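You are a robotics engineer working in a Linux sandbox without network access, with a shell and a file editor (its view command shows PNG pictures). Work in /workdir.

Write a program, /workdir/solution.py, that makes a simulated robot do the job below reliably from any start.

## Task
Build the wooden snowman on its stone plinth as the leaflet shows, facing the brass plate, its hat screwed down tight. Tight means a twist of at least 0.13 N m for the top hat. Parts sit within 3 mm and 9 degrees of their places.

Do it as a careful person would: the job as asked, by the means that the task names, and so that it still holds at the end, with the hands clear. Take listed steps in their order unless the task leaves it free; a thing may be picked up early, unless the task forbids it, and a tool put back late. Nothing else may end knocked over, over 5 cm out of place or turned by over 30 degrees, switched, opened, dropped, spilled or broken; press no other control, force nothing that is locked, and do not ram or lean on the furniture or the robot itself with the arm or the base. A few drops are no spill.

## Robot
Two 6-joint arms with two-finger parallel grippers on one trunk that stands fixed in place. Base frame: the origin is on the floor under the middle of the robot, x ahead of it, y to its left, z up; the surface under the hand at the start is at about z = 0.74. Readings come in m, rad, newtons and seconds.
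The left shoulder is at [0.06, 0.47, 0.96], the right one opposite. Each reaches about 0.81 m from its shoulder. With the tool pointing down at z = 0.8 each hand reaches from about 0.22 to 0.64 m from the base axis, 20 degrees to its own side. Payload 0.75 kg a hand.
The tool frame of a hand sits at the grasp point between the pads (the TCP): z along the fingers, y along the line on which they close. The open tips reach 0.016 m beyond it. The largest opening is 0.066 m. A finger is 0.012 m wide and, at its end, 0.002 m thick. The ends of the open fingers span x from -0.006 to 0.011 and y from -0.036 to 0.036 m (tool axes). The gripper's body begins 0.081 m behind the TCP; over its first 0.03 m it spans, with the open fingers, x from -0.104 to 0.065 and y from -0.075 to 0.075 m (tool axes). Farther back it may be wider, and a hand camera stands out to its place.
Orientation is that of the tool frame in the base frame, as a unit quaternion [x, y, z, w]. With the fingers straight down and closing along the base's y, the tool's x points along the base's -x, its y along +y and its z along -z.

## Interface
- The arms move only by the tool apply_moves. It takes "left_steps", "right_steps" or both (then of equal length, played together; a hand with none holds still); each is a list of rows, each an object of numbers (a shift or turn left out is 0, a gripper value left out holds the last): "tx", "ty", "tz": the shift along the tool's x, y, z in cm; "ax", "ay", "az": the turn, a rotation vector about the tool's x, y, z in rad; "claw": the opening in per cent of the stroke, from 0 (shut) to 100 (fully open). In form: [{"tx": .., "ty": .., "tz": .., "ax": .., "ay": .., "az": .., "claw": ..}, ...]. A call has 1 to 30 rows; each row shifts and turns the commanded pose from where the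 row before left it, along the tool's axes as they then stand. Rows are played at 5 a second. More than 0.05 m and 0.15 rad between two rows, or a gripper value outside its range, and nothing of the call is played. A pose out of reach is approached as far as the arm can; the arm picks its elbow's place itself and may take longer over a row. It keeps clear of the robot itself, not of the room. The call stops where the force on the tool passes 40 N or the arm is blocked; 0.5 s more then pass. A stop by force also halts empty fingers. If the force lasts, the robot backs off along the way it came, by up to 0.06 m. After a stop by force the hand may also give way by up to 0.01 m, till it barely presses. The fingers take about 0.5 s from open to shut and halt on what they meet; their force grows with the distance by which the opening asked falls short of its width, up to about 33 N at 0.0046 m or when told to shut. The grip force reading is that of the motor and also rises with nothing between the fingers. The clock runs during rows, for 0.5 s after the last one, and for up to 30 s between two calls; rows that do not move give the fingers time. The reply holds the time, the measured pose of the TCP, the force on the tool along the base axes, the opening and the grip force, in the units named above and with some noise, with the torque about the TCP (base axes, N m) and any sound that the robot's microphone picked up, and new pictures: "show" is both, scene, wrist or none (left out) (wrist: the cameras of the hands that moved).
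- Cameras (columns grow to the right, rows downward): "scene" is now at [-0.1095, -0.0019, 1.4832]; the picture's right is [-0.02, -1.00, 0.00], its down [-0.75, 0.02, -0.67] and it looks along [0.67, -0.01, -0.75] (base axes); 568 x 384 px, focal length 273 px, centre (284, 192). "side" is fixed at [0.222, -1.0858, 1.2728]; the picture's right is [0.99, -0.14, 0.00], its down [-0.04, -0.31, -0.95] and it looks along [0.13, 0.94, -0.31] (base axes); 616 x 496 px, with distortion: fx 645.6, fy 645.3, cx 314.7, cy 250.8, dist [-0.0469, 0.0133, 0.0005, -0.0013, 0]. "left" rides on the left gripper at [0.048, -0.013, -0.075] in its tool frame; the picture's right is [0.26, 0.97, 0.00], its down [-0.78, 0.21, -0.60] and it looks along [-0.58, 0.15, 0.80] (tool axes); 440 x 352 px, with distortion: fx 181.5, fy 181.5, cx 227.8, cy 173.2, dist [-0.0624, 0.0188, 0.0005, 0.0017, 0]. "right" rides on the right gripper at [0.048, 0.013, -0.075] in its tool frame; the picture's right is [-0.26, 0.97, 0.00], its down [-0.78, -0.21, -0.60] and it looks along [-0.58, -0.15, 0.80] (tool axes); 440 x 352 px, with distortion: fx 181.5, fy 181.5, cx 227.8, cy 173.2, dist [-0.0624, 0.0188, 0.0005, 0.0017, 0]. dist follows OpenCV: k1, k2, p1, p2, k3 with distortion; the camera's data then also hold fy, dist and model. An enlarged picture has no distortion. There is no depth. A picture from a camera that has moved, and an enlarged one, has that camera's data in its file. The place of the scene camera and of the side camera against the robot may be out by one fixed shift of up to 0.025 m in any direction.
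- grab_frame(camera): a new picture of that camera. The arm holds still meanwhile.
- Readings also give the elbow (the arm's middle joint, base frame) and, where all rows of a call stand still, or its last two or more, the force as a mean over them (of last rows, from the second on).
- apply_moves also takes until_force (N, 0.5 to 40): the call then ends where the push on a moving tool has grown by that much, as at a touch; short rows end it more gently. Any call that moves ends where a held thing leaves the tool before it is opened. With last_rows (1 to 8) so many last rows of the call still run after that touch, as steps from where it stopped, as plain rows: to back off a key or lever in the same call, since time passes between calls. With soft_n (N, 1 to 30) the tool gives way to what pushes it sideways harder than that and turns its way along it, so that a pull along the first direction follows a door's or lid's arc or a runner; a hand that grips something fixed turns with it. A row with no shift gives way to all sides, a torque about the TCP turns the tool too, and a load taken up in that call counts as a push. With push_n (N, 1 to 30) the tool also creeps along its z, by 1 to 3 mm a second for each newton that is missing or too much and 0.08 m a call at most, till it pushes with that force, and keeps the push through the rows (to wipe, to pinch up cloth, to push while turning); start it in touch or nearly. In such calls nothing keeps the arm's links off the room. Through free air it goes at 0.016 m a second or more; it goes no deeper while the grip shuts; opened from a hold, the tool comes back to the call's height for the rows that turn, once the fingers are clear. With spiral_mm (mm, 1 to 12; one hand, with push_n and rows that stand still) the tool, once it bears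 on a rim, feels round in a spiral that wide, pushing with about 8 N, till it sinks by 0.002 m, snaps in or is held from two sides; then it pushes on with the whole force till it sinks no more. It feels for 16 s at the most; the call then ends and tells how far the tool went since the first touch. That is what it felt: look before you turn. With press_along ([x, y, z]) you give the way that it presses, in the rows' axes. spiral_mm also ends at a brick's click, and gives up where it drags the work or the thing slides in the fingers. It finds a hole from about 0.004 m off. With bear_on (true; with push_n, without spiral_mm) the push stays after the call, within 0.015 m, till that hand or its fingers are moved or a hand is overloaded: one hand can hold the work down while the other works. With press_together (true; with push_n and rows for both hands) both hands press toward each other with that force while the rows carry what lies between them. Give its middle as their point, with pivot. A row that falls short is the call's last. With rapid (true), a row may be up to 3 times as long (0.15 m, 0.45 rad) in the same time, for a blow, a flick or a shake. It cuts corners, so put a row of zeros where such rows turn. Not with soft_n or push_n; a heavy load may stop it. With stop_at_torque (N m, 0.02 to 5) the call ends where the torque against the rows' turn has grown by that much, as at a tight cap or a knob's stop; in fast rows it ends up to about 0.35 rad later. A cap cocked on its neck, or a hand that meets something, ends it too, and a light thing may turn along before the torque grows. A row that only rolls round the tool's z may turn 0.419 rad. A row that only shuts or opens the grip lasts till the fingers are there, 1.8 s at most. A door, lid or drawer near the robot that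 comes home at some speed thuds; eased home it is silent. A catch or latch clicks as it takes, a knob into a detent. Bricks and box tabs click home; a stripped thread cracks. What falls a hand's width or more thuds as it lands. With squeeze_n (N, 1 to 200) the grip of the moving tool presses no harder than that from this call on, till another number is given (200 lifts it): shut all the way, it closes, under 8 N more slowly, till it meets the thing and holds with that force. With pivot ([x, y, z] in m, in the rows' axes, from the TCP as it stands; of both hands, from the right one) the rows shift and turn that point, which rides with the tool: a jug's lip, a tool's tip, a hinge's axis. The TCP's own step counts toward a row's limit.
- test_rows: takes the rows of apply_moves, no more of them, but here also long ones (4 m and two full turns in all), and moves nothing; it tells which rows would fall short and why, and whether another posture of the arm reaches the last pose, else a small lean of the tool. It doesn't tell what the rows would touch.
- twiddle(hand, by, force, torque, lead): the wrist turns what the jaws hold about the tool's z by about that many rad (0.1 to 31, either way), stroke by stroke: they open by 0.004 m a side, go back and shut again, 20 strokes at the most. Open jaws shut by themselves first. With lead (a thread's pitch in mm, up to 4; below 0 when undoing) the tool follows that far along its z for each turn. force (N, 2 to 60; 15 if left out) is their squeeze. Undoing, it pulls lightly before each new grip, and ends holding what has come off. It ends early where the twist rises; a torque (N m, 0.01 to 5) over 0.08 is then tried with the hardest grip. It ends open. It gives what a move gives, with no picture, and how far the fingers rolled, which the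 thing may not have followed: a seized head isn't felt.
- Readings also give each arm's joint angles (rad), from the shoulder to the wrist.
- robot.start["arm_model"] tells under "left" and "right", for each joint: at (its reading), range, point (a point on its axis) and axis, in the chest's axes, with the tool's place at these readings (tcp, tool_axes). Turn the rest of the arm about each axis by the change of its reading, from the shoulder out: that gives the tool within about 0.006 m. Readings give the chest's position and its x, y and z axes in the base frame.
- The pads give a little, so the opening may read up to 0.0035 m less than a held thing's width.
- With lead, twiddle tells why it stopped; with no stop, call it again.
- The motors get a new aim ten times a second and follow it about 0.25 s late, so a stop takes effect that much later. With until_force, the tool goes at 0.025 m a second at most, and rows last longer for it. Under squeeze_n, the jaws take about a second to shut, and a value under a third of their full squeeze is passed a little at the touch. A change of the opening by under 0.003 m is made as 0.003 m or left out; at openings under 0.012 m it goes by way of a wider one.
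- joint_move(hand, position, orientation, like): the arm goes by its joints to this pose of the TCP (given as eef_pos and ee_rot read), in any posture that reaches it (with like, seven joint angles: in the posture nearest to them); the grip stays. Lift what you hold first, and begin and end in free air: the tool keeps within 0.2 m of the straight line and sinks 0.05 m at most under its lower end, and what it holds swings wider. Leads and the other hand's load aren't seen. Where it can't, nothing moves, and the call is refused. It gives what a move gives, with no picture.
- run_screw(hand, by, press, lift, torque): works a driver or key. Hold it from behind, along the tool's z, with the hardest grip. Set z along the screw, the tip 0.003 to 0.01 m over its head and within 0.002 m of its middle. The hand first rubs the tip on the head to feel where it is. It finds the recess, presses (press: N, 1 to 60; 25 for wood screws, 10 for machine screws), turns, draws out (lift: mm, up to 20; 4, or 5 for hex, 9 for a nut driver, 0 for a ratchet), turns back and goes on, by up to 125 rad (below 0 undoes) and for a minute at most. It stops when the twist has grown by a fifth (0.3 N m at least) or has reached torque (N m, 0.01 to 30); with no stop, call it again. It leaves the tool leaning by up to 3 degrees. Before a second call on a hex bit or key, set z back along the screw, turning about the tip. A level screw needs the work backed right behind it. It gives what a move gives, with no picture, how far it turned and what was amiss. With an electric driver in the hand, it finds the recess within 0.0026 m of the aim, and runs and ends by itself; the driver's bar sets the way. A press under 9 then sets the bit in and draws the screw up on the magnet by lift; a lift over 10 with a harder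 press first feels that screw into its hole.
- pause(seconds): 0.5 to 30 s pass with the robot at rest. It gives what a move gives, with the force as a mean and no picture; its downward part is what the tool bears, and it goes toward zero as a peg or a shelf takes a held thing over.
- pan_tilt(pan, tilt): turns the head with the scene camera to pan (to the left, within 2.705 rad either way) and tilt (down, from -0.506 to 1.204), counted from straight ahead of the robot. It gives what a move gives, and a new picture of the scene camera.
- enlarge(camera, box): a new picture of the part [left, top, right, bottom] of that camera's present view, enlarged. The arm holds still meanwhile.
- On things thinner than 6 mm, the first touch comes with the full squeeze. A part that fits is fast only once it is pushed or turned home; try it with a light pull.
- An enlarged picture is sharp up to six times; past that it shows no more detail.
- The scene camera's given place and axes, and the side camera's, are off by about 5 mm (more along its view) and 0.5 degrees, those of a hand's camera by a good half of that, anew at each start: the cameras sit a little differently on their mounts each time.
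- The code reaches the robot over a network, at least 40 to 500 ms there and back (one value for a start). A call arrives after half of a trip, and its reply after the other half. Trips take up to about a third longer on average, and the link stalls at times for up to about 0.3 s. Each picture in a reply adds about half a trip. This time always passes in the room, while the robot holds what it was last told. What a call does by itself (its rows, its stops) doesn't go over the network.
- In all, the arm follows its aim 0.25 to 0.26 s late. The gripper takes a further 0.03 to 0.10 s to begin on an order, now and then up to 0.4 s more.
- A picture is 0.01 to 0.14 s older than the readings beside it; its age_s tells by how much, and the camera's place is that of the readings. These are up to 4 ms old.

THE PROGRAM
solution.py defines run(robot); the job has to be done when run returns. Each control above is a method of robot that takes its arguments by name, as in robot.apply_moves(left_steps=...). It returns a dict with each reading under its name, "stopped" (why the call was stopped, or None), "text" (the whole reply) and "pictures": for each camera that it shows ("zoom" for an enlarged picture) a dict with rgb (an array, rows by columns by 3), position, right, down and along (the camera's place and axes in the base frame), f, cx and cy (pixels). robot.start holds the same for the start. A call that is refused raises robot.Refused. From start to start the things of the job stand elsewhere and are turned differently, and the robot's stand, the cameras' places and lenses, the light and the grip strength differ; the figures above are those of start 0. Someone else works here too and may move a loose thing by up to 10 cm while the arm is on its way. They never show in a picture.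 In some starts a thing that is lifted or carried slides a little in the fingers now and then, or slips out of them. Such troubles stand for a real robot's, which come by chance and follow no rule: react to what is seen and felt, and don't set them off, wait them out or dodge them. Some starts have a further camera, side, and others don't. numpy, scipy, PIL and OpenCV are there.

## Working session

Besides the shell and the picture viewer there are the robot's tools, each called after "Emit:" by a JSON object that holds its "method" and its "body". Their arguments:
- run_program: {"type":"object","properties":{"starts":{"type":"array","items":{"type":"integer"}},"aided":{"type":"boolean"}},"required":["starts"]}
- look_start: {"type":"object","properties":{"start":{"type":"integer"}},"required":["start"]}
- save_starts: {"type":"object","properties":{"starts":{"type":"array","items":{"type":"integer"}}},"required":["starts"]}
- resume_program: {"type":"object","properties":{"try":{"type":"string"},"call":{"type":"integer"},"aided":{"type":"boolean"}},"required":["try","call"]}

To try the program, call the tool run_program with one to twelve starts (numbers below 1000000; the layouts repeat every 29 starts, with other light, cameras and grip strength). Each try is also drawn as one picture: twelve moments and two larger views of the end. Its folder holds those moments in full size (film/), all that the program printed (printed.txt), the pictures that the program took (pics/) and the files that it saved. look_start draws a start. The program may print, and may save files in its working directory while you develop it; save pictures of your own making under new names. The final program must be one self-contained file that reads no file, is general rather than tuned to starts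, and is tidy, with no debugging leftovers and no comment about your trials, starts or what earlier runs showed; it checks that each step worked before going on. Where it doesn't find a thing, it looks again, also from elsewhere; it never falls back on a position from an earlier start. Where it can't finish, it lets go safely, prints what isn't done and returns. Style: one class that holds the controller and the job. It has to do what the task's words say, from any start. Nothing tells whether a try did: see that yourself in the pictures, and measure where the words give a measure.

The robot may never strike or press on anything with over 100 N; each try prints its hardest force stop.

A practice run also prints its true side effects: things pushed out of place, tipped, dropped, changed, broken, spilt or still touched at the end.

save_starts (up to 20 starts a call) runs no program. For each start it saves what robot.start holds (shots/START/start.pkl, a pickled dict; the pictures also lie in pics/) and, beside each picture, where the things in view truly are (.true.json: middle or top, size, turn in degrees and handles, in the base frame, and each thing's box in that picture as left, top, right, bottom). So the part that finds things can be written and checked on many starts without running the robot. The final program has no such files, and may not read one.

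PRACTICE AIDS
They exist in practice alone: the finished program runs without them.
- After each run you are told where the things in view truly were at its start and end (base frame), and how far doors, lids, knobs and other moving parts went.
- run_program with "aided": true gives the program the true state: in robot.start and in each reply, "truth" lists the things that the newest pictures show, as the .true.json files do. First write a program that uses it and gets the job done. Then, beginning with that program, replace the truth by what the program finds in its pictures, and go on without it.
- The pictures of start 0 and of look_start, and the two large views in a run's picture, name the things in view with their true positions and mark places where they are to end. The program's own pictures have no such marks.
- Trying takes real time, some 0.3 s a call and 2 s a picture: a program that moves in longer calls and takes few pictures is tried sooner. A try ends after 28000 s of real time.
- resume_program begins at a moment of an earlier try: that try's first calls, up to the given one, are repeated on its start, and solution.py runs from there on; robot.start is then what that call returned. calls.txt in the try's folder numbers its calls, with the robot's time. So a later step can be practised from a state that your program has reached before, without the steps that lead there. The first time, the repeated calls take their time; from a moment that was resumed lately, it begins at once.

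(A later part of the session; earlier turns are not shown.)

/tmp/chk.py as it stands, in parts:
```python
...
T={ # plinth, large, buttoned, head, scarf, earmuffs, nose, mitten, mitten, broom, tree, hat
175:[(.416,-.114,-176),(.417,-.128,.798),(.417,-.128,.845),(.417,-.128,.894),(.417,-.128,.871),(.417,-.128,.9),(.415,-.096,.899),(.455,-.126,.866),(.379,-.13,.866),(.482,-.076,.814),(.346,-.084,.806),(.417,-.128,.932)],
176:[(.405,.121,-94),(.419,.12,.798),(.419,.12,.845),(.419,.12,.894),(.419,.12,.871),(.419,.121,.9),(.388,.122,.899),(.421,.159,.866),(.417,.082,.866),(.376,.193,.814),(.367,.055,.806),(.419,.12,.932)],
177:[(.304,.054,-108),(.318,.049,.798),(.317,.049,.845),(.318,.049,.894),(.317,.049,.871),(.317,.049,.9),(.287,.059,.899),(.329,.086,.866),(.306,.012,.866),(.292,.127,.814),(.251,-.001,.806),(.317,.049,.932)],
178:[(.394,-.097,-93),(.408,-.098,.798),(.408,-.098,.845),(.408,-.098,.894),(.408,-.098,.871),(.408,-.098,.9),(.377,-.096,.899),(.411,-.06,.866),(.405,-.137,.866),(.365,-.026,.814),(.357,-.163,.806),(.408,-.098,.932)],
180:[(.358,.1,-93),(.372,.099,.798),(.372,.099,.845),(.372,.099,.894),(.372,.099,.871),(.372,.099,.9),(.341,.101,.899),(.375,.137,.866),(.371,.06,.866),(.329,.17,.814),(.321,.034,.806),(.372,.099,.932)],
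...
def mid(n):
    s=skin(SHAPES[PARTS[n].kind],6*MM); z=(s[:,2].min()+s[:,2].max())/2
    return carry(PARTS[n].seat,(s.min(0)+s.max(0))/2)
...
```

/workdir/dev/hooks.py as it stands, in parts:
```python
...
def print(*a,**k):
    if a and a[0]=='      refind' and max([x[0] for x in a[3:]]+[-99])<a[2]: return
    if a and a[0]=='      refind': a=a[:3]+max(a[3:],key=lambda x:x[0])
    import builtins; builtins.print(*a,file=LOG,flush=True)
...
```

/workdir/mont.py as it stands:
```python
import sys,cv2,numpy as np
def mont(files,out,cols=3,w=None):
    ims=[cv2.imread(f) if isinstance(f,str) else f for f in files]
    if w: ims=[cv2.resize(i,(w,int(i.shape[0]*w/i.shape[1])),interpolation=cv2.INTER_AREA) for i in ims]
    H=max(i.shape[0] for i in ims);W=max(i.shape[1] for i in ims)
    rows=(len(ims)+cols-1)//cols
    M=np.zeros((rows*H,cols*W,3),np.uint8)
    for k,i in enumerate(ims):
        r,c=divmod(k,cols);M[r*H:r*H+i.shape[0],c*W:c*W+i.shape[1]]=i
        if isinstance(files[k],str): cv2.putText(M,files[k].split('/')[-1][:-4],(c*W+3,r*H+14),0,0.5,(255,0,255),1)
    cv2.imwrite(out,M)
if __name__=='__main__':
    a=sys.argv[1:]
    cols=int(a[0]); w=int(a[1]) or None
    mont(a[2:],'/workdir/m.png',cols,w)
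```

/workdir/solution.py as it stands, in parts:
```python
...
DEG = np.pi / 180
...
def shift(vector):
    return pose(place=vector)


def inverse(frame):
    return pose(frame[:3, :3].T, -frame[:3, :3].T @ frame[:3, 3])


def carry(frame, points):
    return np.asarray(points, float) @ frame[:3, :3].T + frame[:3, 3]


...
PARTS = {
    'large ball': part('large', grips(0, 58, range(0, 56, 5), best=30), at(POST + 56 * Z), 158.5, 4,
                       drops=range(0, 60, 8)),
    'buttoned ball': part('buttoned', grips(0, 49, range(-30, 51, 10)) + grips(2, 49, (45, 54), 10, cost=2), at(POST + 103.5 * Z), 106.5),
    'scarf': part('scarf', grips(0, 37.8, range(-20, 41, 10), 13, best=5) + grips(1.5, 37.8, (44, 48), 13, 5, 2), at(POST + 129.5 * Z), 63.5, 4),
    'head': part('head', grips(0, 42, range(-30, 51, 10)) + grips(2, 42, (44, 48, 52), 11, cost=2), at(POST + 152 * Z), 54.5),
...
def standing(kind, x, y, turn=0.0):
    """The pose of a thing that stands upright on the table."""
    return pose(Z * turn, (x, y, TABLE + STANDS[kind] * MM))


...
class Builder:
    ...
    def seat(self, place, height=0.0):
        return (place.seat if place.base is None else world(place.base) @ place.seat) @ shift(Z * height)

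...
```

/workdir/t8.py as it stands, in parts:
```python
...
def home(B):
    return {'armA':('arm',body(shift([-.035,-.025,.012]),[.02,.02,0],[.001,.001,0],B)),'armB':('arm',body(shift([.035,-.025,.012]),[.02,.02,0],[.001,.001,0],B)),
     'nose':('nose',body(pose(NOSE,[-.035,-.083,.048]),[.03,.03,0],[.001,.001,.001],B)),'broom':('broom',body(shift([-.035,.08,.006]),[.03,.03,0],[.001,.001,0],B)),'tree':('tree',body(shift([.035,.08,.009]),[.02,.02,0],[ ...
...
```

View /workdir/m.png

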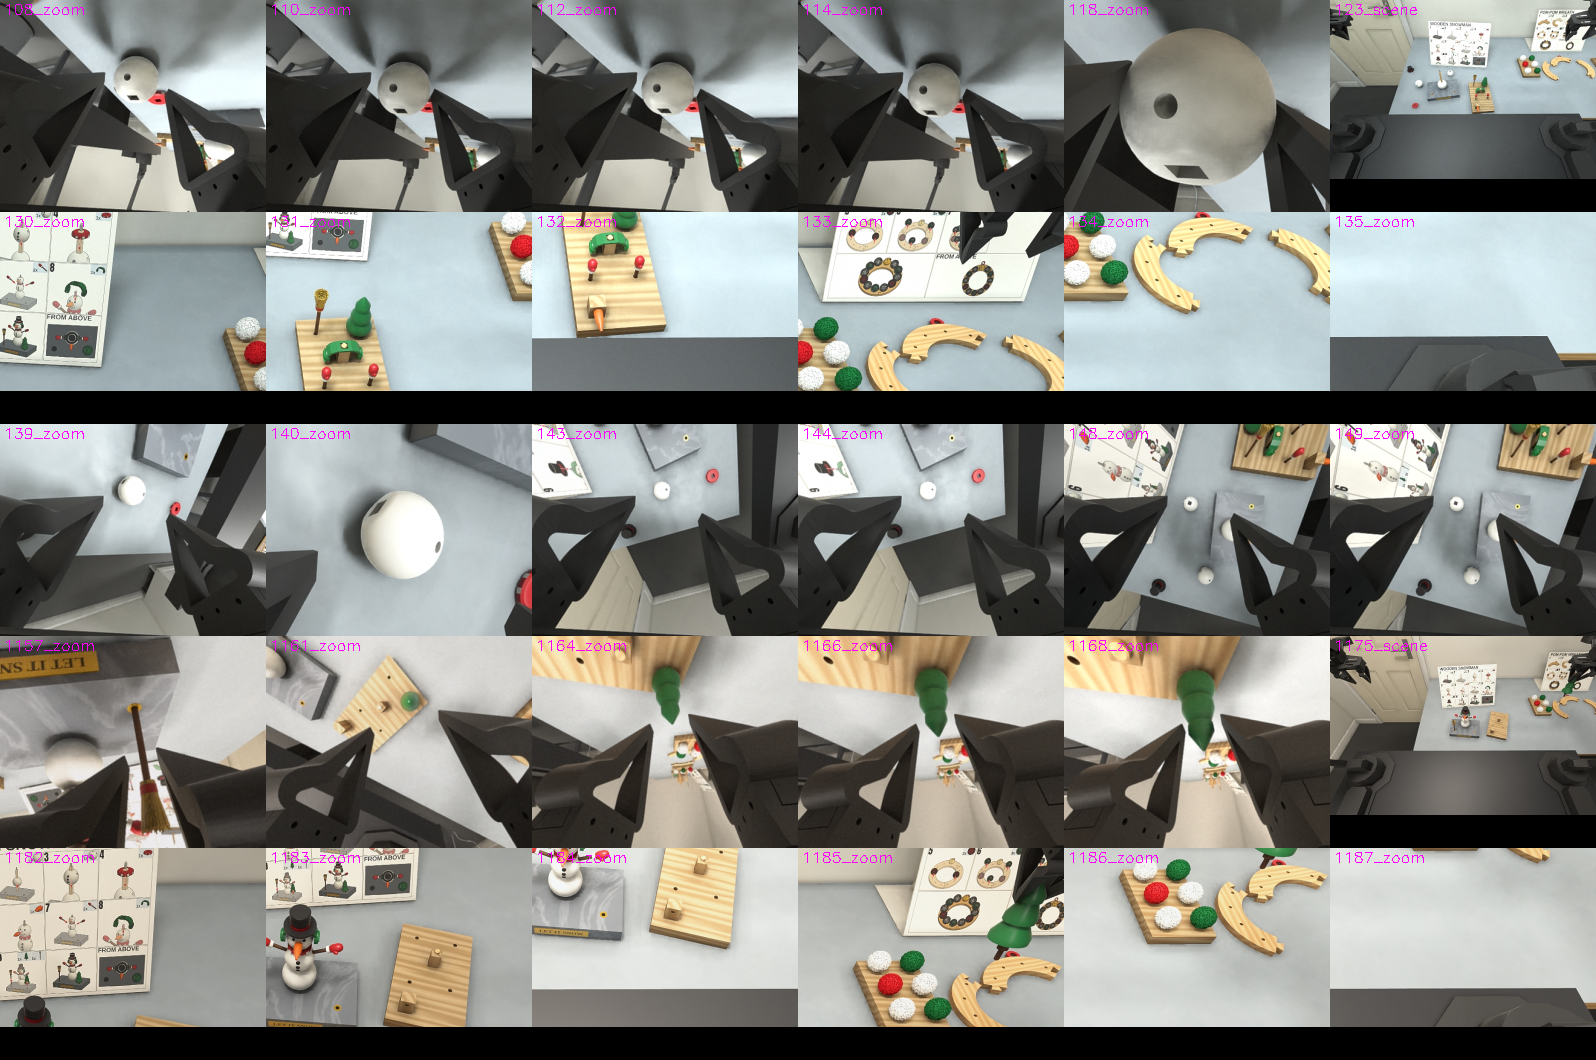

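```bash
cd /workdir && sed -n 340,346p solution.py; python3 - <<'EOF'
import json,glob
for f in sorted(glob.glob('/workdir/shots/0/**/*scene*.true.json',recursive=True))[:1]:
    d=json.load(open(f))
    for t in (d if isinstance(d,list) else d.get('things',d)):
        if any(w in json.dumps(t) for w in ('mitten','block')): print(t)
EOF
cat >> /tmp/chk.py <<'EOF'
print()
for n in ('left arm','right arm'):
    print(n,'seat origin',np.round(PARTS[n].seat[:3,3]*1e3,1),'axis',np.round(PARTS[n].seat[:3,2],2),'thumb -y',np.round(-PARTS[n].seat[:3,1],2),'box middle',np.round(mid(n)*1e3,1), 'home',np.round((PARTS[n].home.mouth@shift(-Z*PARTS[n].home.depth))[:3,3]*1e3,1))
for k,v in T.items():
    f=standing('plinth',*v[0][:2],v[0][2]*DEG); ax=np.mean([carry(inverse(f),np.array(v[i])) for i in (1,2,3,4,5,11)],0)
    print(k,[np.round((carry(inverse(f),np.array(v[i]))-ax*(1,1,0))*1e3,1).tolist() for i in (7,8)])
EOF
python3 /tmp/chk.py | tail -11; ls start0/pics
```

```text
def arm_part(side):
    seat = at(POST + 103.5 * Z + 11.5 * bearing(90 * side, ARM_RISE), side * (90 - ARM_RISE) * Y)
    return part('arm', grips(52, 14, range(-10, 71, 10), best=25) + grips(52, 14, (50, 70, 90), 12, 60, 4),
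                seat, 13, 1, hole(at((35 * side, -25, 24)), 12), 37, 'buttoned ball')


PARTS = {
{'name': 'mitten arm', 'centre': [0.4, -0.137, 0.784], 'size': [0.014, 0.014, 0.064], 'yaw': -96.0, 'tilt': 0, 'foot_top_z': [0.752, 0.816], 'box': [327, 214, 332, 226]}
{'name': 'mitten arm', 'centre': [0.392, -0.207, 0.784], 'size': [0.014, 0.014, 0.064], 'yaw': -96.0, 'tilt': 0, 'foot_top_z': [0.752, 0.816], 'box': [348, 216, 354, 227]}
{'name': 'trimmings block', 'centre': [0.421, -0.175, 0.771], 'size': [0.13, 0.22, 0.062], 'yaw': -96.0, 'tilt': 0, 'foot_top_z': [0.74, 0.802], 'box': [318, 194, 361, 254]}
left arm seat origin [ 10.   14.  109.2] axis [0.87 0.   0.5 ] thumb -y [-0. -1. -0.] box middle [ 36.6  12.5 124.9] home [ 35. -25.  12.]
right arm seat origin [-10.   14.  109.2] axis [-0.87  0.    0.5 ] thumb -y [-0. -1. -0.] box middle [-36.8  12.5 124.5] home [-35. -25.  12.]
175 [[-38.0, 0.7, 124.0], [38.0, -0.7, 124.0]]
176 [[-38.9, -0.7, 124.0], [38.2, 0.7, 124.0]]
177 [[-38.8, -0.3, 124.0], [38.7, 0.7, 124.0]]
178 [[-38.1, 1.0, 124.0], [39.1, -1.0, 124.0]]
180 [[-38.1, 1.0, 124.0], [39.0, 1.0, 124.0]]
181 [[-38.2, -0.5, 124.0], [38.2, 0.8, 124.0]]
182 [[-38.4, 2.7, 124.0], [38.4, -2.7, 124.0]]
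183 [[-37.8, 1.2, 124.0], [39.0, -0.5, 124.0]]
184 [[-38.3, 0.1, 124.0], [39.0, 1.1, 124.0]]
000_left.json
000_left.png
000_right.json
000_right.png
000_scene.json
000_scene.png
000_side.json
000_side.png
```

```bash
cd /workdir; for d in runs/056_* runs/053_* runs/051_*; do echo "$d first $(stat -c %y $d/solution.py | cut -c12-19) last $(stat -c %y $d/film.png | cut -c12-19) calls $(wc -l < $d/calls.txt)"; done; ls runs | cut -c1-3 | uniq -c | tail -8 | tr '\n' ' '
```

```text
runs/056_start149 first 23:42:52 last 00:00:00 calls 743
runs/056_start174 first 23:43:07 last 00:00:00 calls 875
runs/056_start175 first 23:42:52 last 00:00:00 calls 1031
runs/056_start176 first 23:43:23 last 00:00:00 calls 968
runs/056_start177 first 23:42:52 last 00:00:00 calls 871
runs/056_start178 first 23:43:07 last 00:00:00 calls 857
runs/056_start179 first 23:42:52 last 00:00:00 calls 687
runs/056_start180 first 23:43:05 last 00:00:00 calls 725
runs/056_start181 first 23:43:07 last 00:00:00 calls 906
runs/056_start182 first 23:43:24 last 00:00:00 calls 1331
runs/056_start183 first 23:43:19 last 00:00:00 calls 1360
runs/056_start184 first 23:43:24 last 00:00:00 calls 779
runs/053_start112 first 21:23:50 last 00:00:00 calls 1463
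runs/051_start104 first 20:17:54 last 00:00:00 calls 154
runs/051_start87 first 20:17:53 last 00:00:00 calls 296
runs/051_start94 first 20:17:54 last 00:00:00 calls 144
runs/051_start99 first 20:17:52 last 00:00:00 calls 646
     12 049      12 050       4 051      12 052       1 053      12 054      12 055      12 056 
```

```bash
cd /workdir && for n in 049 050 051 052 053 054 055 056; do d=$(ls -d runs/${n}_* | head -1); echo "$n n=$(ls -d runs/${n}_* | wc -l) begin $(stat -c %y $d/solution.py | cut -c12-19) ends: $(for e in runs/${n}_*; do echo -n "$(stat -c %z $e/film.png | cut -c12-16)/$(wc -l < $e/calls.txt) "; done)"; done
```

```text
049 n=12 begin 18:39:13 ends: 19:11/836 19:07/824 19:07/787 19:08/766 19:09/854 19:10/935 19:05/794 19:14/1442 19:09/907 19:14/1066 19:11/935 19:15/1155 
050 n=12 begin 19:21:55 ends: 19:51/885 19:50/806 19:54/1061 19:53/848 20:11/2122 19:49/771 19:50/800 19:41/427 19:55/1089 19:53/949 19:49/958 19:54/950 
051 n=4 begin 20:17:54 ends: 20:21/154 20:28/296 20:21/144 20:32/646 
052 n=12 begin 20:36:11 ends: 21:10/994 21:09/1008 21:19/1277 21:10/1109 21:06/932 21:19/1382 21:12/1050 21:11/1071 21:07/884 21:12/1202 21:08/900 21:12/1117 
053 n=1 begin 21:23:50 ends: 21:52/1463 
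054 n=12 begin 22:18:03 ends: 22:49/1004 22:48/1031 22:46/882 22:38/562 22:48/955 22:45/885 22:45/846 22:44/854 22:43/722 22:48/943 22:46/930 22:49/978 
055 n=12 begin 22:54:53 ends: 23:21/790 23:22/811 23:24/977 23:34/1476 23:25/1069 23:24/927 23:22/865 23:25/985 23:24/929 23:29/1175 23:24/531 23:19/741 
056 n=12 begin 23:42:52 ends: 00:07/743 00:11/875 00:14/1031 00:14/968 00:09/871 00:12/857 00:14/687 00:08/725 00:10/906 00:22/1331 00:22/1360 00:08/779 
```

Emit:
{"method": "run_program", "body": {"starts": [194,195,196,197,198,199,200,201]}}

```text
start 194: the program ran to its end; ended at 1560 s after 965 calls; force stops 0; side effects: none; picture: runs/057_start194/film.png
truly, at the start (base frame, m): stone plinth middle [0.352, 0.017, 0.834], turned -89.0 degrees; large snowball middle [0.359, 0.194, 0.766], turned 126.0 degrees; buttoned snowball middle [0.25, 0.21, 0.762], turned 38.0 degrees; snowman head middle [0.428, 0.28, 0.758], turned 140.0 degrees; scarf ring middle [0.542, 0.142, 0.744], turned 95.0 degrees; earmuff band middle [0.381, -0.193, 0.783], turned -98.0 degrees; carrot nose middle [0.257, -0.14, 0.788], turned -98.0 degrees; mitten arm middle [0.336, -0.151, 0.784], turned -98.0 degrees; mitten arm middle [0.326, -0.22, 0.784], turned -98.0 degrees; toy broom middle [0.437, -0.167, 0.806], turned -98.0 degrees; tall fir tree middle [0.43, -0.236, 0.798], turned -98.0 degrees; top hat middle [0.452, 0.201, 0.756], turned -90.0 degrees; trimmings block middle [0.355, -0.189, 0.771], turned -98.0 degrees
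truly, at the end (base frame, m): stone plinth middle [0.353, 0.018, 0.834], turned -88.0 degrees; large snowball middle [0.367, 0.018, 0.798], turned 92.0 degrees; buttoned snowball middle [0.367, 0.019, 0.845], turned -87.0 degrees; snowman head middle [0.367, 0.019, 0.894], turned -88.0 degrees; scarf ring middle [0.367, 0.019, 0.871], turned 92.0 degrees; earmuff band middle [0.367, 0.018, 0.9], turned -90.0 degrees; carrot nose middle [0.335, 0.017, 0.899], turned -91.0 degrees; mitten arm middle [0.366, 0.057, 0.866], turned -89.0 degrees; mitten arm middle [0.369, -0.02, 0.866], turned -88.0 degrees; toy broom middle [0.316, 0.085, 0.814], turned 164.0 degrees; tall fir tree middle [0.321, -0.051, 0.806], turned -27.0 degrees; top hat middle [0.367, 0.019, 0.932], turned -52.0 degrees; big white pom-pom middle [0.53, -0.557, 0.778], turned -90.0 degrees; big green pom-pom middle [0.53, -0.623, 0.778], turned -90.0 degrees; big red pom-pom middle [0.595, -0.557, 0.778], turned -90.0 degrees
Starting afresh: the plinth is not where it was.
The snowman is built and its hat is tight.

start 195: the program ran to its end; ended at 1440 s after 858 calls; force stops 0; side effects: none; picture: runs/057_start195/film.png
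truly, at the start (base frame, m): stone plinth middle [0.447, 0.101, 0.834], turned -76.0 degrees; large snowball middle [0.483, 0.276, 0.766], turned 122.0 degrees; buttoned snowball middle [0.609, 0.384, 0.762], turned 67.0 degrees; snowman head middle [0.614, 0.204, 0.758], turned 147.0 degrees; scarf ring middle [0.352, 0.333, 0.744], turned -2.0 degrees; earmuff band middle [0.459, -0.098, 0.783], turned -86.0 degrees; carrot nose middle [0.326, -0.071, 0.788], turned -86.0 degrees; mitten arm middle [0.405, -0.066, 0.784], turned -86.0 degrees; mitten arm middle [0.41, -0.136, 0.784], turned -86.0 degrees; toy broom middle [0.508, -0.061, 0.806], turned -86.0 degrees; tall fir tree middle [0.515, -0.13, 0.798], turned -86.0 degrees; top hat middle [0.617, 0.29, 0.756], turned -152.0 degrees; trimmings block middle [0.433, -0.1, 0.771], turned -86.0 degrees
truly, at the end (base frame, m): stone plinth middle [0.447, 0.101, 0.834], turned -76.0 degrees; large snowball middle [0.461, 0.104, 0.798], turned 104.0 degrees; buttoned snowball middle [0.461, 0.104, 0.845], turned -74.0 degrees; snowman head middle [0.461, 0.104, 0.894], turned -75.0 degrees; scarf ring middle [0.461, 0.105, 0.871], turned 105.0 degrees; earmuff band middle [0.461, 0.104, 0.9], turned 104.0 degrees; carrot nose middle [0.43, 0.096, 0.899], turned -92.0 degrees; mitten arm middle [0.451, 0.142, 0.866], turned -85.0 degrees; mitten arm middle [0.472, 0.068, 0.866], turned -81.0 degrees; toy broom middle [0.398, 0.159, 0.814], turned -34.0 degrees; tall fir tree middle [0.43, 0.027, 0.806], turned 14.0 degrees; top hat middle [0.461, 0.105, 0.932], turned 121.0 degrees
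Starting afresh: the head is not where it was.
The snowman is built and its hat is tight.

start 196: the program ran to its end; ended at 1811 s after 1018 calls; force stops 0; side effects: none; picture: runs/057_start196/film.png
truly, at the start (base frame, m): stone plinth middle [0.455, 0.058, 0.834], turned 2.0 degrees; large snowball middle [0.308, 0.224, 0.766], turned -107.0 degrees; buttoned snowball middle [0.389, 0.216, 0.762], turned -178.0 degrees; snowman head middle [0.54, 0.196, 0.758], turned 32.0 degrees; scarf ring middle [0.309, 0.323, 0.744], turned -172.0 degrees; earmuff band middle [0.377, -0.134, 0.783], turned -97.0 degrees; carrot nose middle [0.252, -0.083, 0.788], turned -97.0 degrees; mitten arm middle [0.331, -0.093, 0.784], turned -97.0 degrees; mitten arm middle [0.322, -0.162, 0.784], turned -97.0 degrees; toy broom middle [0.433, -0.106, 0.806], turned -97.0 degrees; tall fir tree middle [0.426, -0.175, 0.798], turned -97.0 degrees; top hat middle [0.298, 0.14, 0.756], turned -164.0 degrees; trimmings block middle [0.351, -0.131, 0.771], turned -97.0 degrees; leaflet middle [0.716, 0.1, 0.873], turned -85.0 degrees
truly, at the end (base frame, m): stone plinth middle [0.455, 0.059, 0.834], turned 3.0 degrees; large snowball middle [0.454, 0.073, 0.798], turned 3.0 degrees; buttoned snowball middle [0.454, 0.073, 0.845], turned 4.0 degrees; snowman head middle [0.455, 0.073, 0.894], turned 2.0 degrees; scarf ring middle [0.454, 0.073, 0.871], turned 3.0 degrees; earmuff band middle [0.454, 0.073, 0.9], turned -180.0 degrees; carrot nose middle [0.456, 0.042, 0.899], turned 15.0 degrees; mitten arm middle [0.416, 0.07, 0.866], turned 4.0 degrees; mitten arm middle [0.492, 0.076, 0.866], turned -4.0 degrees; toy broom middle [0.388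, 0.022, 0.814], turned 169.0 degrees; tall fir tree middle [0.524, 0.028, 0.806], turned 3.0 degrees; top hat middle [0.454, 0.073, 0.932], turned -103.0 degrees; big white pom-pom middle [0.53, -0.457, 0.778], turned -90.0 degrees; big green pom-pom middle [0.53, -0.523, 0.778], turned -90.0 degrees; big red pom-pom middle [0.595, -0.457, 0.778], turned -90.0 degrees; big white pom-pom middle [0.595, -0.523, 0.778], turned -90.0 degrees
Starting afresh: the tree is not where it was.
The snowman is built and its hat is tight.

start 197: the program ran to its end; ended at 1202 s after 660 calls; force stops 0; side effects: none; picture: runs/057_start197/film.png
truly, at the start (base frame, m): stone plinth middle [0.48, 0.065, 0.834], turned -80.0 degrees; large snowball middle [0.503, 0.229, 0.766], turned -19.0 degrees; buttoned snowball middle [0.337, 0.256, 0.762], turned -86.0 degrees; snowman head middle [0.293, -0.017, 0.758], turned 98.0 degrees; scarf ring middle [0.408, 0.258, 0.744], turned -97.0 degrees; earmuff band middle [0.453, -0.24, 0.783], turned -107.0 degrees; carrot nose middle [0.339, -0.169, 0.788], turned -107.0 degrees; mitten arm middle [0.415, -0.192, 0.784], turned -107.0 degrees; mitten arm middle [0.394, -0.259, 0.784], turned -107.0 degrees; toy broom middle [0.513, -0.223, 0.806], turned -107.0 degrees; tall fir tree middle [0.495, -0.29, 0.798], turned -107.0 degrees; top hat middle [0.342, 0.091, 0.756], turned -20.0 degrees; trimmings block middle [0.429, -0.233, 0.771], turned -107.0 degrees; leaflet middle [0.684, -0.031, 0.873], turned -91.0 degrees
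truly, at the end (base frame, m): stone plinth middle [0.48, 0.065, 0.834], turned -80.0 degrees; large snowball middle [0.493, 0.067, 0.798], turned 10.0 degrees; buttoned snowball middle [0.259, 0.29, 0.764], turned -16.0 degrees; snowman head middle [0.293, -0.017, 0.758], turned 98.0 degrees; scarf ring middle [0.407, 0.259, 0.744], turned -97.0 degrees; earmuff band middle [0.453, -0.24, 0.783], turned -107.0 degrees; carrot nose middle [0.339, -0.169, 0.788], turned -107.0 degrees; mitten arm middle [0.415, -0.192, 0.784], turned -107.0 degrees; mitten arm middle [0.394, -0.259, 0.784], turned -107.0 degrees; toy broom middle [0.513, -0.223, 0.806], turned -107.0 degrees; tall fir tree middle [0.495, -0.29, 0.798], turned -107.0 degrees; top hat middle [0.342, 0.091, 0.756], turned -20.0 degrees; big white pom-pom middle [0.53, -0.557, 0.778], turned -90.0 degrees; big green pom-pom middle [0.53, -0.623, 0.778], turned -90.0 degrees; big red pom-pom middle [0.595, -0.557, 0.778], turned -90.0 degrees
Starting afresh: the large ball does not go in.
Starting afresh: the left arm was stopped: stopped in row 10 (left hand): the held thing left the tool; the commanded pose is now the measured one.
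Starting afresh: the plinth is not where it was.
Starting afresh: the buttoned ball is nowhere to be seen.
Starting afresh: the buttoned ball is nowhere to be seen.
Starting afresh: the buttoned ball is nowhere to be seen.
Starting afresh: the buttoned ball is not where it was.
Starting afresh: the buttoned ball is not where it was.
Starting afresh: the buttoned ball is not where it was.
Starting afresh: a pose is out of the left arm's reach.
Starting afresh: the buttoned ball is not where it was.
Starting afresh: the buttoned ball is nowhere to be seen.
Starting afresh: the buttoned ball is nowhere to be seen.
Giving up: the buttoned ball is nowhere to be seen.
Not done: buttoned ball not in place; scarf not in place; head not in place; nose not in place; left arm not in place; right arm not in place; earmuffs not in place; hat not in place; tree not in place; broom not in place; hat not screwed tight.

start 198: the program ran to its end; ended at 1859 s after 1187 calls; force stops 0; side effects: none; picture: runs/057_start198/film.png
truly, at the start (base frame, m): stone plinth middle [0.348, -0.003, 0.834], turned -97.0 degrees; large snowball middle [0.478, -0.084, 0.766], turned -80.0 degrees; buttoned snowball middle [0.49, 0.022, 0.762], turned -92.0 degrees; snowman head middle [0.253, 0.238, 0.758], turned -99.0 degrees; scarf ring middle [0.348, 0.147, 0.744], turned -95.0 degrees; earmuff band middle [0.401, -0.256, 0.783], turned -113.0 degrees; carrot nose middle [0.294, -0.174, 0.788], turned -113.0 degrees; mitten arm middle [0.367, -0.204, 0.784], turned -113.0 degrees; mitten arm middle [0.34, -0.269, 0.784], turned -113.0 degrees; toy broom middle [0.462, -0.244, 0.806], turned -113.0 degrees; tall fir tree middle [0.437, -0.309, 0.798],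 turned -113.0 degrees; top hat middle [0.541, 0.204, 0.756], turned -86.0 degrees; trimmings block middle [0.377, -0.246, 0.771], turned -113.0 degrees; leaflet middle [0.704, -0.014, 0.873], turned -84.0 degrees
truly, at the end (base frame, m): stone plinth middle [0.348, -0.003, 0.834], turned -97.0 degrees; large snowball middle [0.362, -0.004, 0.798], turned 173.0 degrees; buttoned snowball middle [0.362, -0.004, 0.845], turned -98.0 degrees; snowman head middle [0.361, -0.005, 0.894], turned -98.0 degrees; scarf ring middle [0.362, -0.004, 0.871], turned -8.0 degrees; earmuff band middle [0.361, -0.004, 0.9], turned -98.0 degrees; carrot nose middle [0.33, 0.0, 0.899], turned 99.0 degrees; mitten arm middle [0.367, 0.034, 0.866], turned -94.0 degrees; mitten arm middle [0.356, -0.042, 0.866], turned -90.0 degrees; toy broom middle [0.324, 0.068, 0.814], turned -48.0 degrees; tall fir tree middle [0.305, -0.066, 0.806], turned -23.0 degrees; top hat middle [0.362, -0.004, 0.932], turned -108.0 degrees; big white pom-pom middle [0.53, -0.557, 0.778], turned -90.0 degrees; big green pom-pom middle [0.53, -0.623, 0.778], turned -90.0 degrees; big red pom-pom middle [0.595, -0.557, 0.778], turned -90.0 degrees
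Starting afresh: the right arm is not where it was.
Starting afresh: the right arm is not where it was.
Starting afresh: the right arm is not where it was.
Starting afresh: the right arm is not where it was.
Starting afresh: the fingers do not get around the hat.
Starting afresh: the fingers do not get around the hat.
The snowman is built and its hat is tight.

start 199: the program ran to its end; ended at 1870 s after 1018 calls; force stops 0; side effects: none; picture: runs/057_start199/film.png
truly, at the start (base frame, m): stone plinth middle [0.417, 0.099, 0.834], turned 34.0 degrees; large snowball middle [0.388, 0.276, 0.766], turned -89.0 degrees; buttoned snowball middle [0.349, 0.362, 0.762], turned -90.0 degrees; snowman head middle [0.472, 0.261, 0.758], turned -54.0 degrees; scarf ring middle [0.259, 0.265, 0.744], turned 114.0 degrees; earmuff band middle [0.378, -0.151, 0.783], turned -108.0 degrees; carrot nose middle [0.265, -0.078, 0.788], turned -108.0 degrees; mitten arm middle [0.34, -0.102, 0.784], turned -108.0 degrees; mitten arm middle [0.319, -0.169, 0.784], turned -108.0 degrees; toy broom middle [0.438, -0.134, 0.806], turned -108.0 degrees; tall fir tree middle [0.419, -0.201, 0.798], turned -108.0 degrees; top hat middle [0.478, 0.344, 0.756], turned 115.0 degrees; trimmings block middle [0.354, -0.143, 0.771], turned -108.0 degrees; leaflet middle [0.69, 0.089, 0.873], turned -94.0 degrees
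truly, at the end (base frame, m): stone plinth middle [0.417, 0.099, 0.834], turned 34.0 degrees; large snowball middle [0.409, 0.111, 0.798], turned 124.0 degrees; buttoned snowball middle [0.409, 0.111, 0.845], turned 34.0 degrees; snowman head middle [0.409, 0.111, 0.894], turned 34.0 degrees; scarf ring middle [0.409, 0.111, 0.871], turned -146.0 degrees; earmuff band middle [0.409, 0.111, 0.9], turned -147.0 degrees; carrot nose middle [0.427, 0.085, 0.899], turned 51.0 degrees; mitten arm middle [0.378, 0.089, 0.866], turned 27.0 degrees; mitten arm middle [0.441, 0.133, 0.866], turned 42.0 degrees; toy broom middle [0.38, 0.034, 0.814], turned -107.0 degrees; tall fir tree middle [0.492, 0.109, 0.806], turned -109.0 degrees; top hat middle [0.409, 0.111, 0.932], turned -101.0 degrees; big white pom-pom middle [0.53, -0.457, 0.778], turned -90.0 degrees; big green pom-pom middle [0.53, -0.523, 0.778], turned -90.0 degrees; big red pom-pom middle [0.595, -0.457, 0.778], turned -90.0 degrees; big white pom-pom middle [0.595, -0.523, 0.778], turned -90.0 degrees
Starting afresh: the plinth is not where it was.
Starting afresh: the plinth is not where it was.
The snowman is built and its hat is tight.

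start 200: the program ran to its end; ended at 1480 s after 748 calls; force stops 0; side effects: none; picture: runs/057_start200/film.png
truly, at the start (base frame, m): stone plinth middle [0.359, 0.147, 0.834], turned -97.0 degrees; large snowball middle [0.371, 0.393, 0.766], turned -5.0 degrees; buttoned snowball middle [0.342, 0.316, 0.762], turned 12.0 degrees; snowman head middle [0.573, 0.362, 0.758], turned -5.0 degrees; scarf ring middle [0.5, 0.248, 0.744], turned -83.0 degrees; earmuff band middle [0.407, -0.063, 0.783], turned -86.0 degrees; carrot nose middle [0.274, -0.037, 0.788], turned -86.0 degrees; mitten arm middle [0.353, -0.031, 0.784], turned -86.0 degrees; mitten arm middle [0.358, -0.101, 0.784], turned -86.0 degrees; toy broom middle [0.456, -0.025, 0.806], turned -86.0 degrees; tall fir tree middle [0.463, -0.094, 0.798], turned -86.0 degrees; top hat middle [0.451, 0.35, 0.756], turned -101.0 degrees; trimmings block middle [0.381, -0.064, 0.771], turned -86.0 degrees; leaflet middle [0.723, 0.104, 0.873], turned -85.0 degrees
truly, at the end (base frame, m): stone plinth middle [0.359, 0.147, 0.834], turned -97.0 degrees; large snowball middle [0.373, 0.145, 0.798], turned -7.0 degrees; buttoned snowball middle [0.373, 0.145, 0.845], turned -97.0 degrees; snowman head middle [0.372, 0.145, 0.894], turned -98.0 degrees; scarf ring middle [0.373, 0.145, 0.871], turned 172.0 degrees; earmuff band middle [0.372, 0.145, 0.9], turned -99.0 degrees; carrot nose middle [0.341, 0.149, 0.899], turned -116.0 degrees; mitten arm middle [0.377, 0.184, 0.866], turned -121.0 degrees; mitten arm middle [0.369, 0.107, 0.866], turned -101.0 degrees; toy broom middle [0.333, 0.191, 0.778], turned 74.0 degrees; tall fir tree middle [0.463, -0.094, 0.798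], turned -86.0 degrees; top hat middle [0.373, 0.145, 0.932], turned 5.0 degrees; big green pom-pom middle [0.53, -0.473, 0.778], turned -90.0 degrees; big white pom-pom middle [0.53, -0.407, 0.778], turned -90.0 degrees; big white pom-pom middle [0.595, -0.473, 0.778], turned -90.0 degrees; big red pom-pom middle [0.595, -0.407, 0.778], turned -90.0 degrees
Starting afresh: the broom is not where it was.
Starting afresh: the broom is not where it was.
Starting afresh: the broom is not where it was.
Starting afresh: the broom is not where it was.
Starting afresh: the broom is not where it was.
Starting afresh: no grip for the broom.
Starting afresh: no grip for the broom.
Starting afresh: no grip for the broom.
Starting afresh: no grip for the broom.
Starting afresh: no grip for the broom.
Starting afresh: no grip for the broom.
Starting afresh: no grip for the broom.
Giving up: no grip for the broom.
Not done: right arm not in place; tree not in place; broom not in place.

start 201: the program ran to its end; ended at 1912 s after 1031 calls; force stops 0; side effects: none; picture: runs/057_start201/film.png
truly, at the start (base frame, m): stone plinth middle [0.355, 0.097, 0.834], turned -94.0 degrees; large snowball middle [0.378, 0.266, 0.766], turned 10.0 degrees; buttoned snowball middle [0.389, 0.346, 0.762], turned -93.0 degrees; snowman head middle [0.494, 0.109, 0.758], turned -13.0 degrees; scarf ring middle [0.6, 0.365, 0.744], turned 100.0 degrees; earmuff band middle [0.442, -0.135, 0.783], turned -106.0 degrees; carrot nose middle [0.327, -0.064, 0.788], turned -106.0 degrees; mitten arm middle [0.403, -0.087, 0.784], turned -106.0 degrees; mitten arm middle [0.383, -0.154, 0.784], turned -106.0 degrees; toy broom middle [0.501, -0.117, 0.806],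 turned -106.0 degrees; tall fir tree middle [0.484, -0.184, 0.798], turned -106.0 degrees; top hat middle [0.521, 0.199, 0.756], turned -101.0 degrees; trimmings block middle [0.417, -0.127, 0.771], turned -106.0 degrees; leaflet middle [0.722, 0.06, 0.873], turned -89.0 degrees
truly, at the end (base frame, m): stone plinth middle [0.355, 0.097, 0.834], turned -94.0 degrees; large snowball middle [0.369, 0.096, 0.798], turned 177.0 degrees; buttoned snowball middle [0.369, 0.096, 0.845], turned -94.0 degrees; snowman head middle [0.369, 0.096, 0.894], turned -95.0 degrees; scarf ring middle [0.369, 0.096, 0.871], turned 86.0 degrees; earmuff band middle [0.369, 0.096, 0.9], turned -95.0 degrees; carrot nose middle [0.338, 0.099, 0.899], turned 142.0 degrees; mitten arm middle [0.372, 0.134, 0.866], turned -89.0 degrees; mitten arm middle [0.366, 0.058, 0.866], turned -100.0 degrees; toy broom middle [0.326, 0.169, 0.814], turned 147.0 degrees; tall fir tree middle [0.317, 0.032, 0.806], turned -63.0 degrees; top hat middle [0.369, 0.096, 0.932], turned -163.0 degrees; big white pom-pom middle [0.53, -0.457, 0.778], turned -90.0 degrees; big green pom-pom middle [0.53, -0.523, 0.778], turned -90.0 degrees; big red pom-pom middle [0.595, -0.457, 0.778], turned -90.0 degrees; big white pom-pom middle [0.595, -0.523, 0.778], turned -90.0 degrees
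Starting afresh: the plinth is not where it was.
Starting afresh: the head does not go in.
The snowman is built and its hat is tight.
```

```bash
cd /workdir; cmp solution.py runs/057_start200/solution.py && echo "solution.py is the tested file"; A=runs/057_start197/pics; B=runs/057_start200/pics
f(){ ls $1/*.png | awk -F/ -v a=$2 -v b=$3 '{n=$NF+0; if(n>=a&&n<=b) print n, $0}' | sort -n | cut -d' ' -f2; }
sa=$(ls $A | grep scene.png | sort -n | sed -n 4p | cut -d_ -f1); sa=$((10#$sa)); sb=$(ls $B | grep scene.png | sort -n | sed -n 3p | cut -d_ -f1); sb=$((10#$sb)); echo $sa $sb; ls $B | grep scene.png | sort -n | tr '\n' ' '
python3 mont.py 6 266 $(f $A 1 $sa | tail -4) $(f $A $((sa+14)) 9999 | head -2) $(f $B 1 $sb | tail -12) $(f $B $((sb+7)) 9999 | head -12) $(f $B 1 9999 | tail -6)
python3 - <<'EOF'
import re
s=open('/tmp/chk.py').read().split('T={')[0]
exec(s)
T={194:[(.353,.018,-88),(.366,.057),(.369,-.02),(.316,.085),(.321,-.051),(.335,.017)],195:[(.447,.101,-76),(.451,.142),(.472,.068),(.398,.159),(.43,.027),(.43,.096)],196:[(.455,.059,3),(.416,.07),(.492,.076),(.388,.022),(.524,.028),(.456,.042)],198:[(.348,-.003,-97),(.367,.034),(.356,-.042),(.324,.068),(.305,-.066),(.33,0)],199:[(.417,.099,34),(.378,.089),(.441,.133),(.38,.034),(.492,.109),(.427,.085)],201:[(.355,.097,-94),(.372,.134),(.366,.058),(.326,.169),(.317,.032),(.338,.099)]}
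nom=np.array([(-37.7,14),(37.7,14),(-68,-34),(68,-34),(0,-17.5)])
for k,v in T.items():
    f=standing('plinth',*v[0][:2],v[0][2]*DEG)
    print(k,np.round(np.linalg.norm(np.array([carry(inverse(f),np.r_[p,.8])[:2]*1e3 for p in v[1:]])-nom,axis=1),1))
EOF
```

```text
solution.py is the tested file
205 626
000_scene.png 006_scene.png 626_scene.png 669_scene.png 681_scene.png 693_scene.png 714_scene.png 730_scene.png 742_scene.png 754_scene.png 766_scene.png 778_scene.png 790_scene.png 194 [0.9 1.1 0.7 0.4 0.6]
195 [1.1 2.3 0.5 0.5 0.8]
196 [1.2 1.  1.  0.9 0.5]
198 [1.4 1.3 1.6 1.  1.1]
199 [0.5 1.4 1.3 0.4 0.6]
201 [0.5 0.5 1.8 0.8 0.9]
```

View /workdir/m.png

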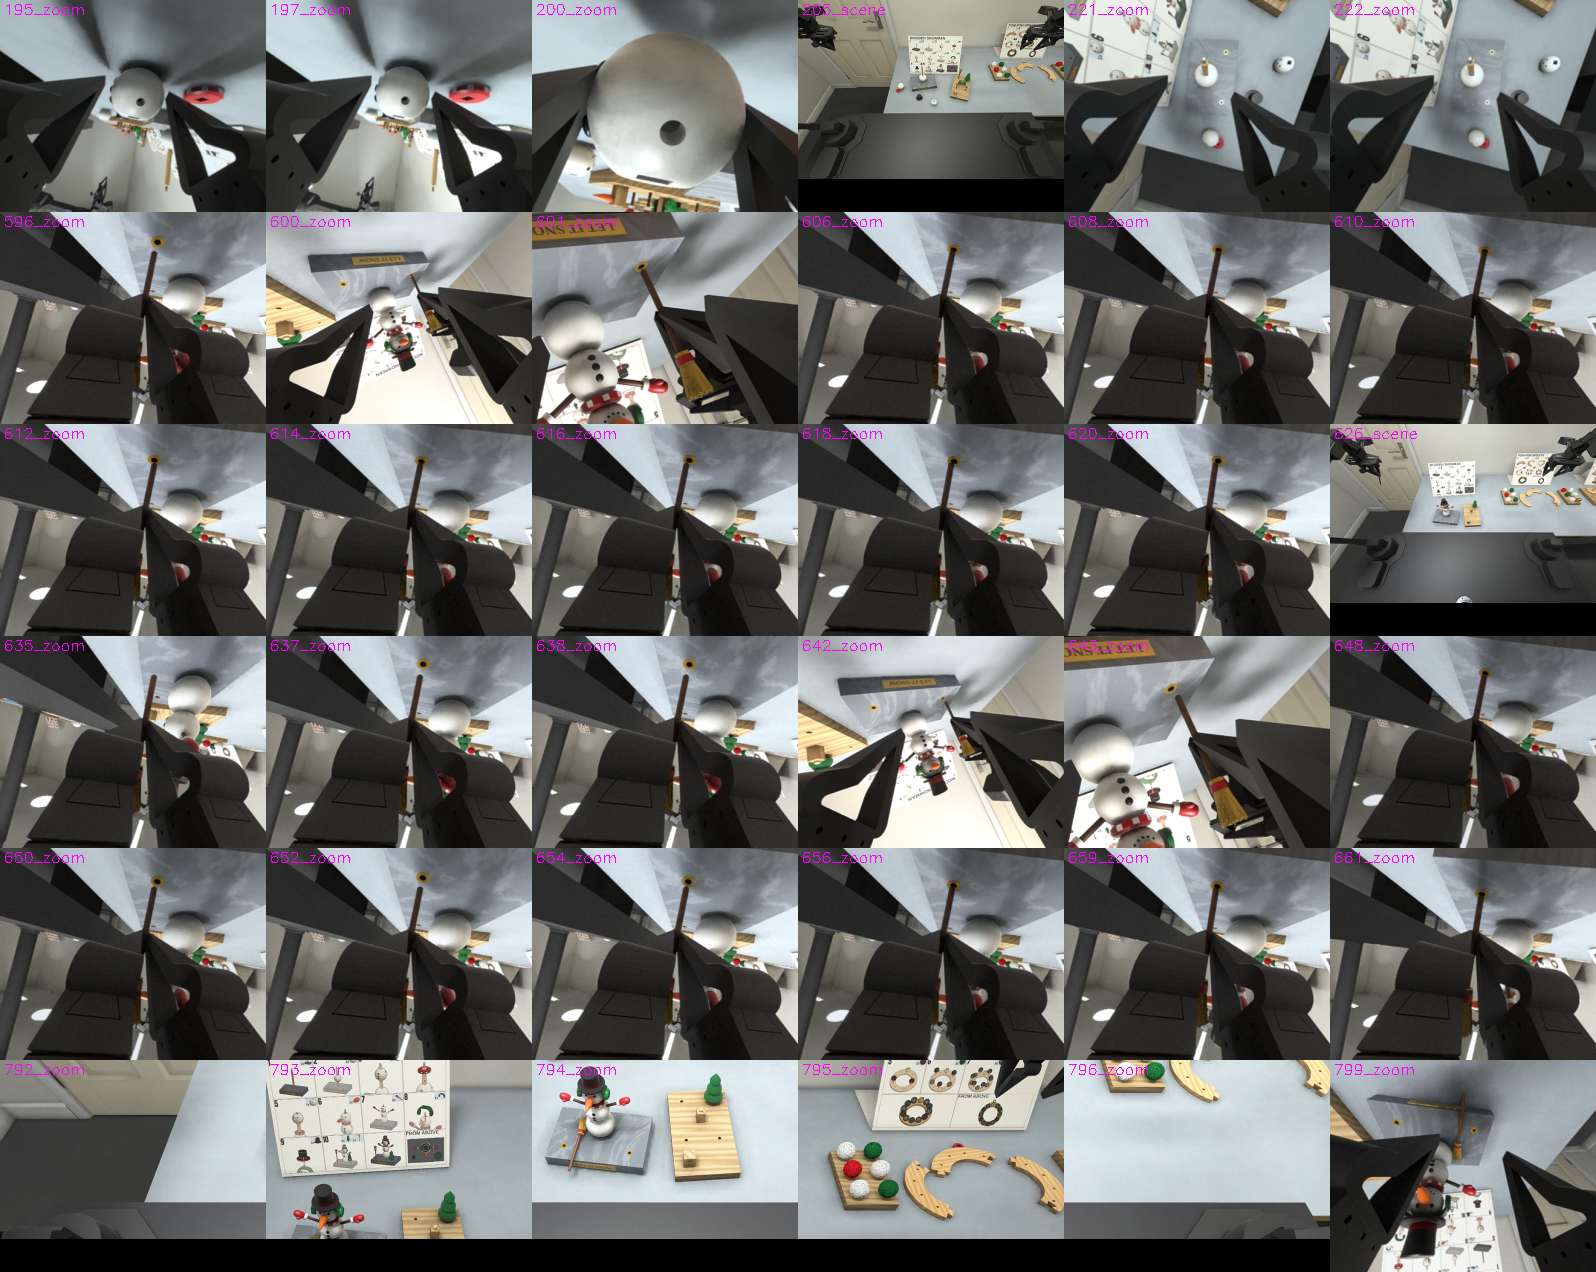

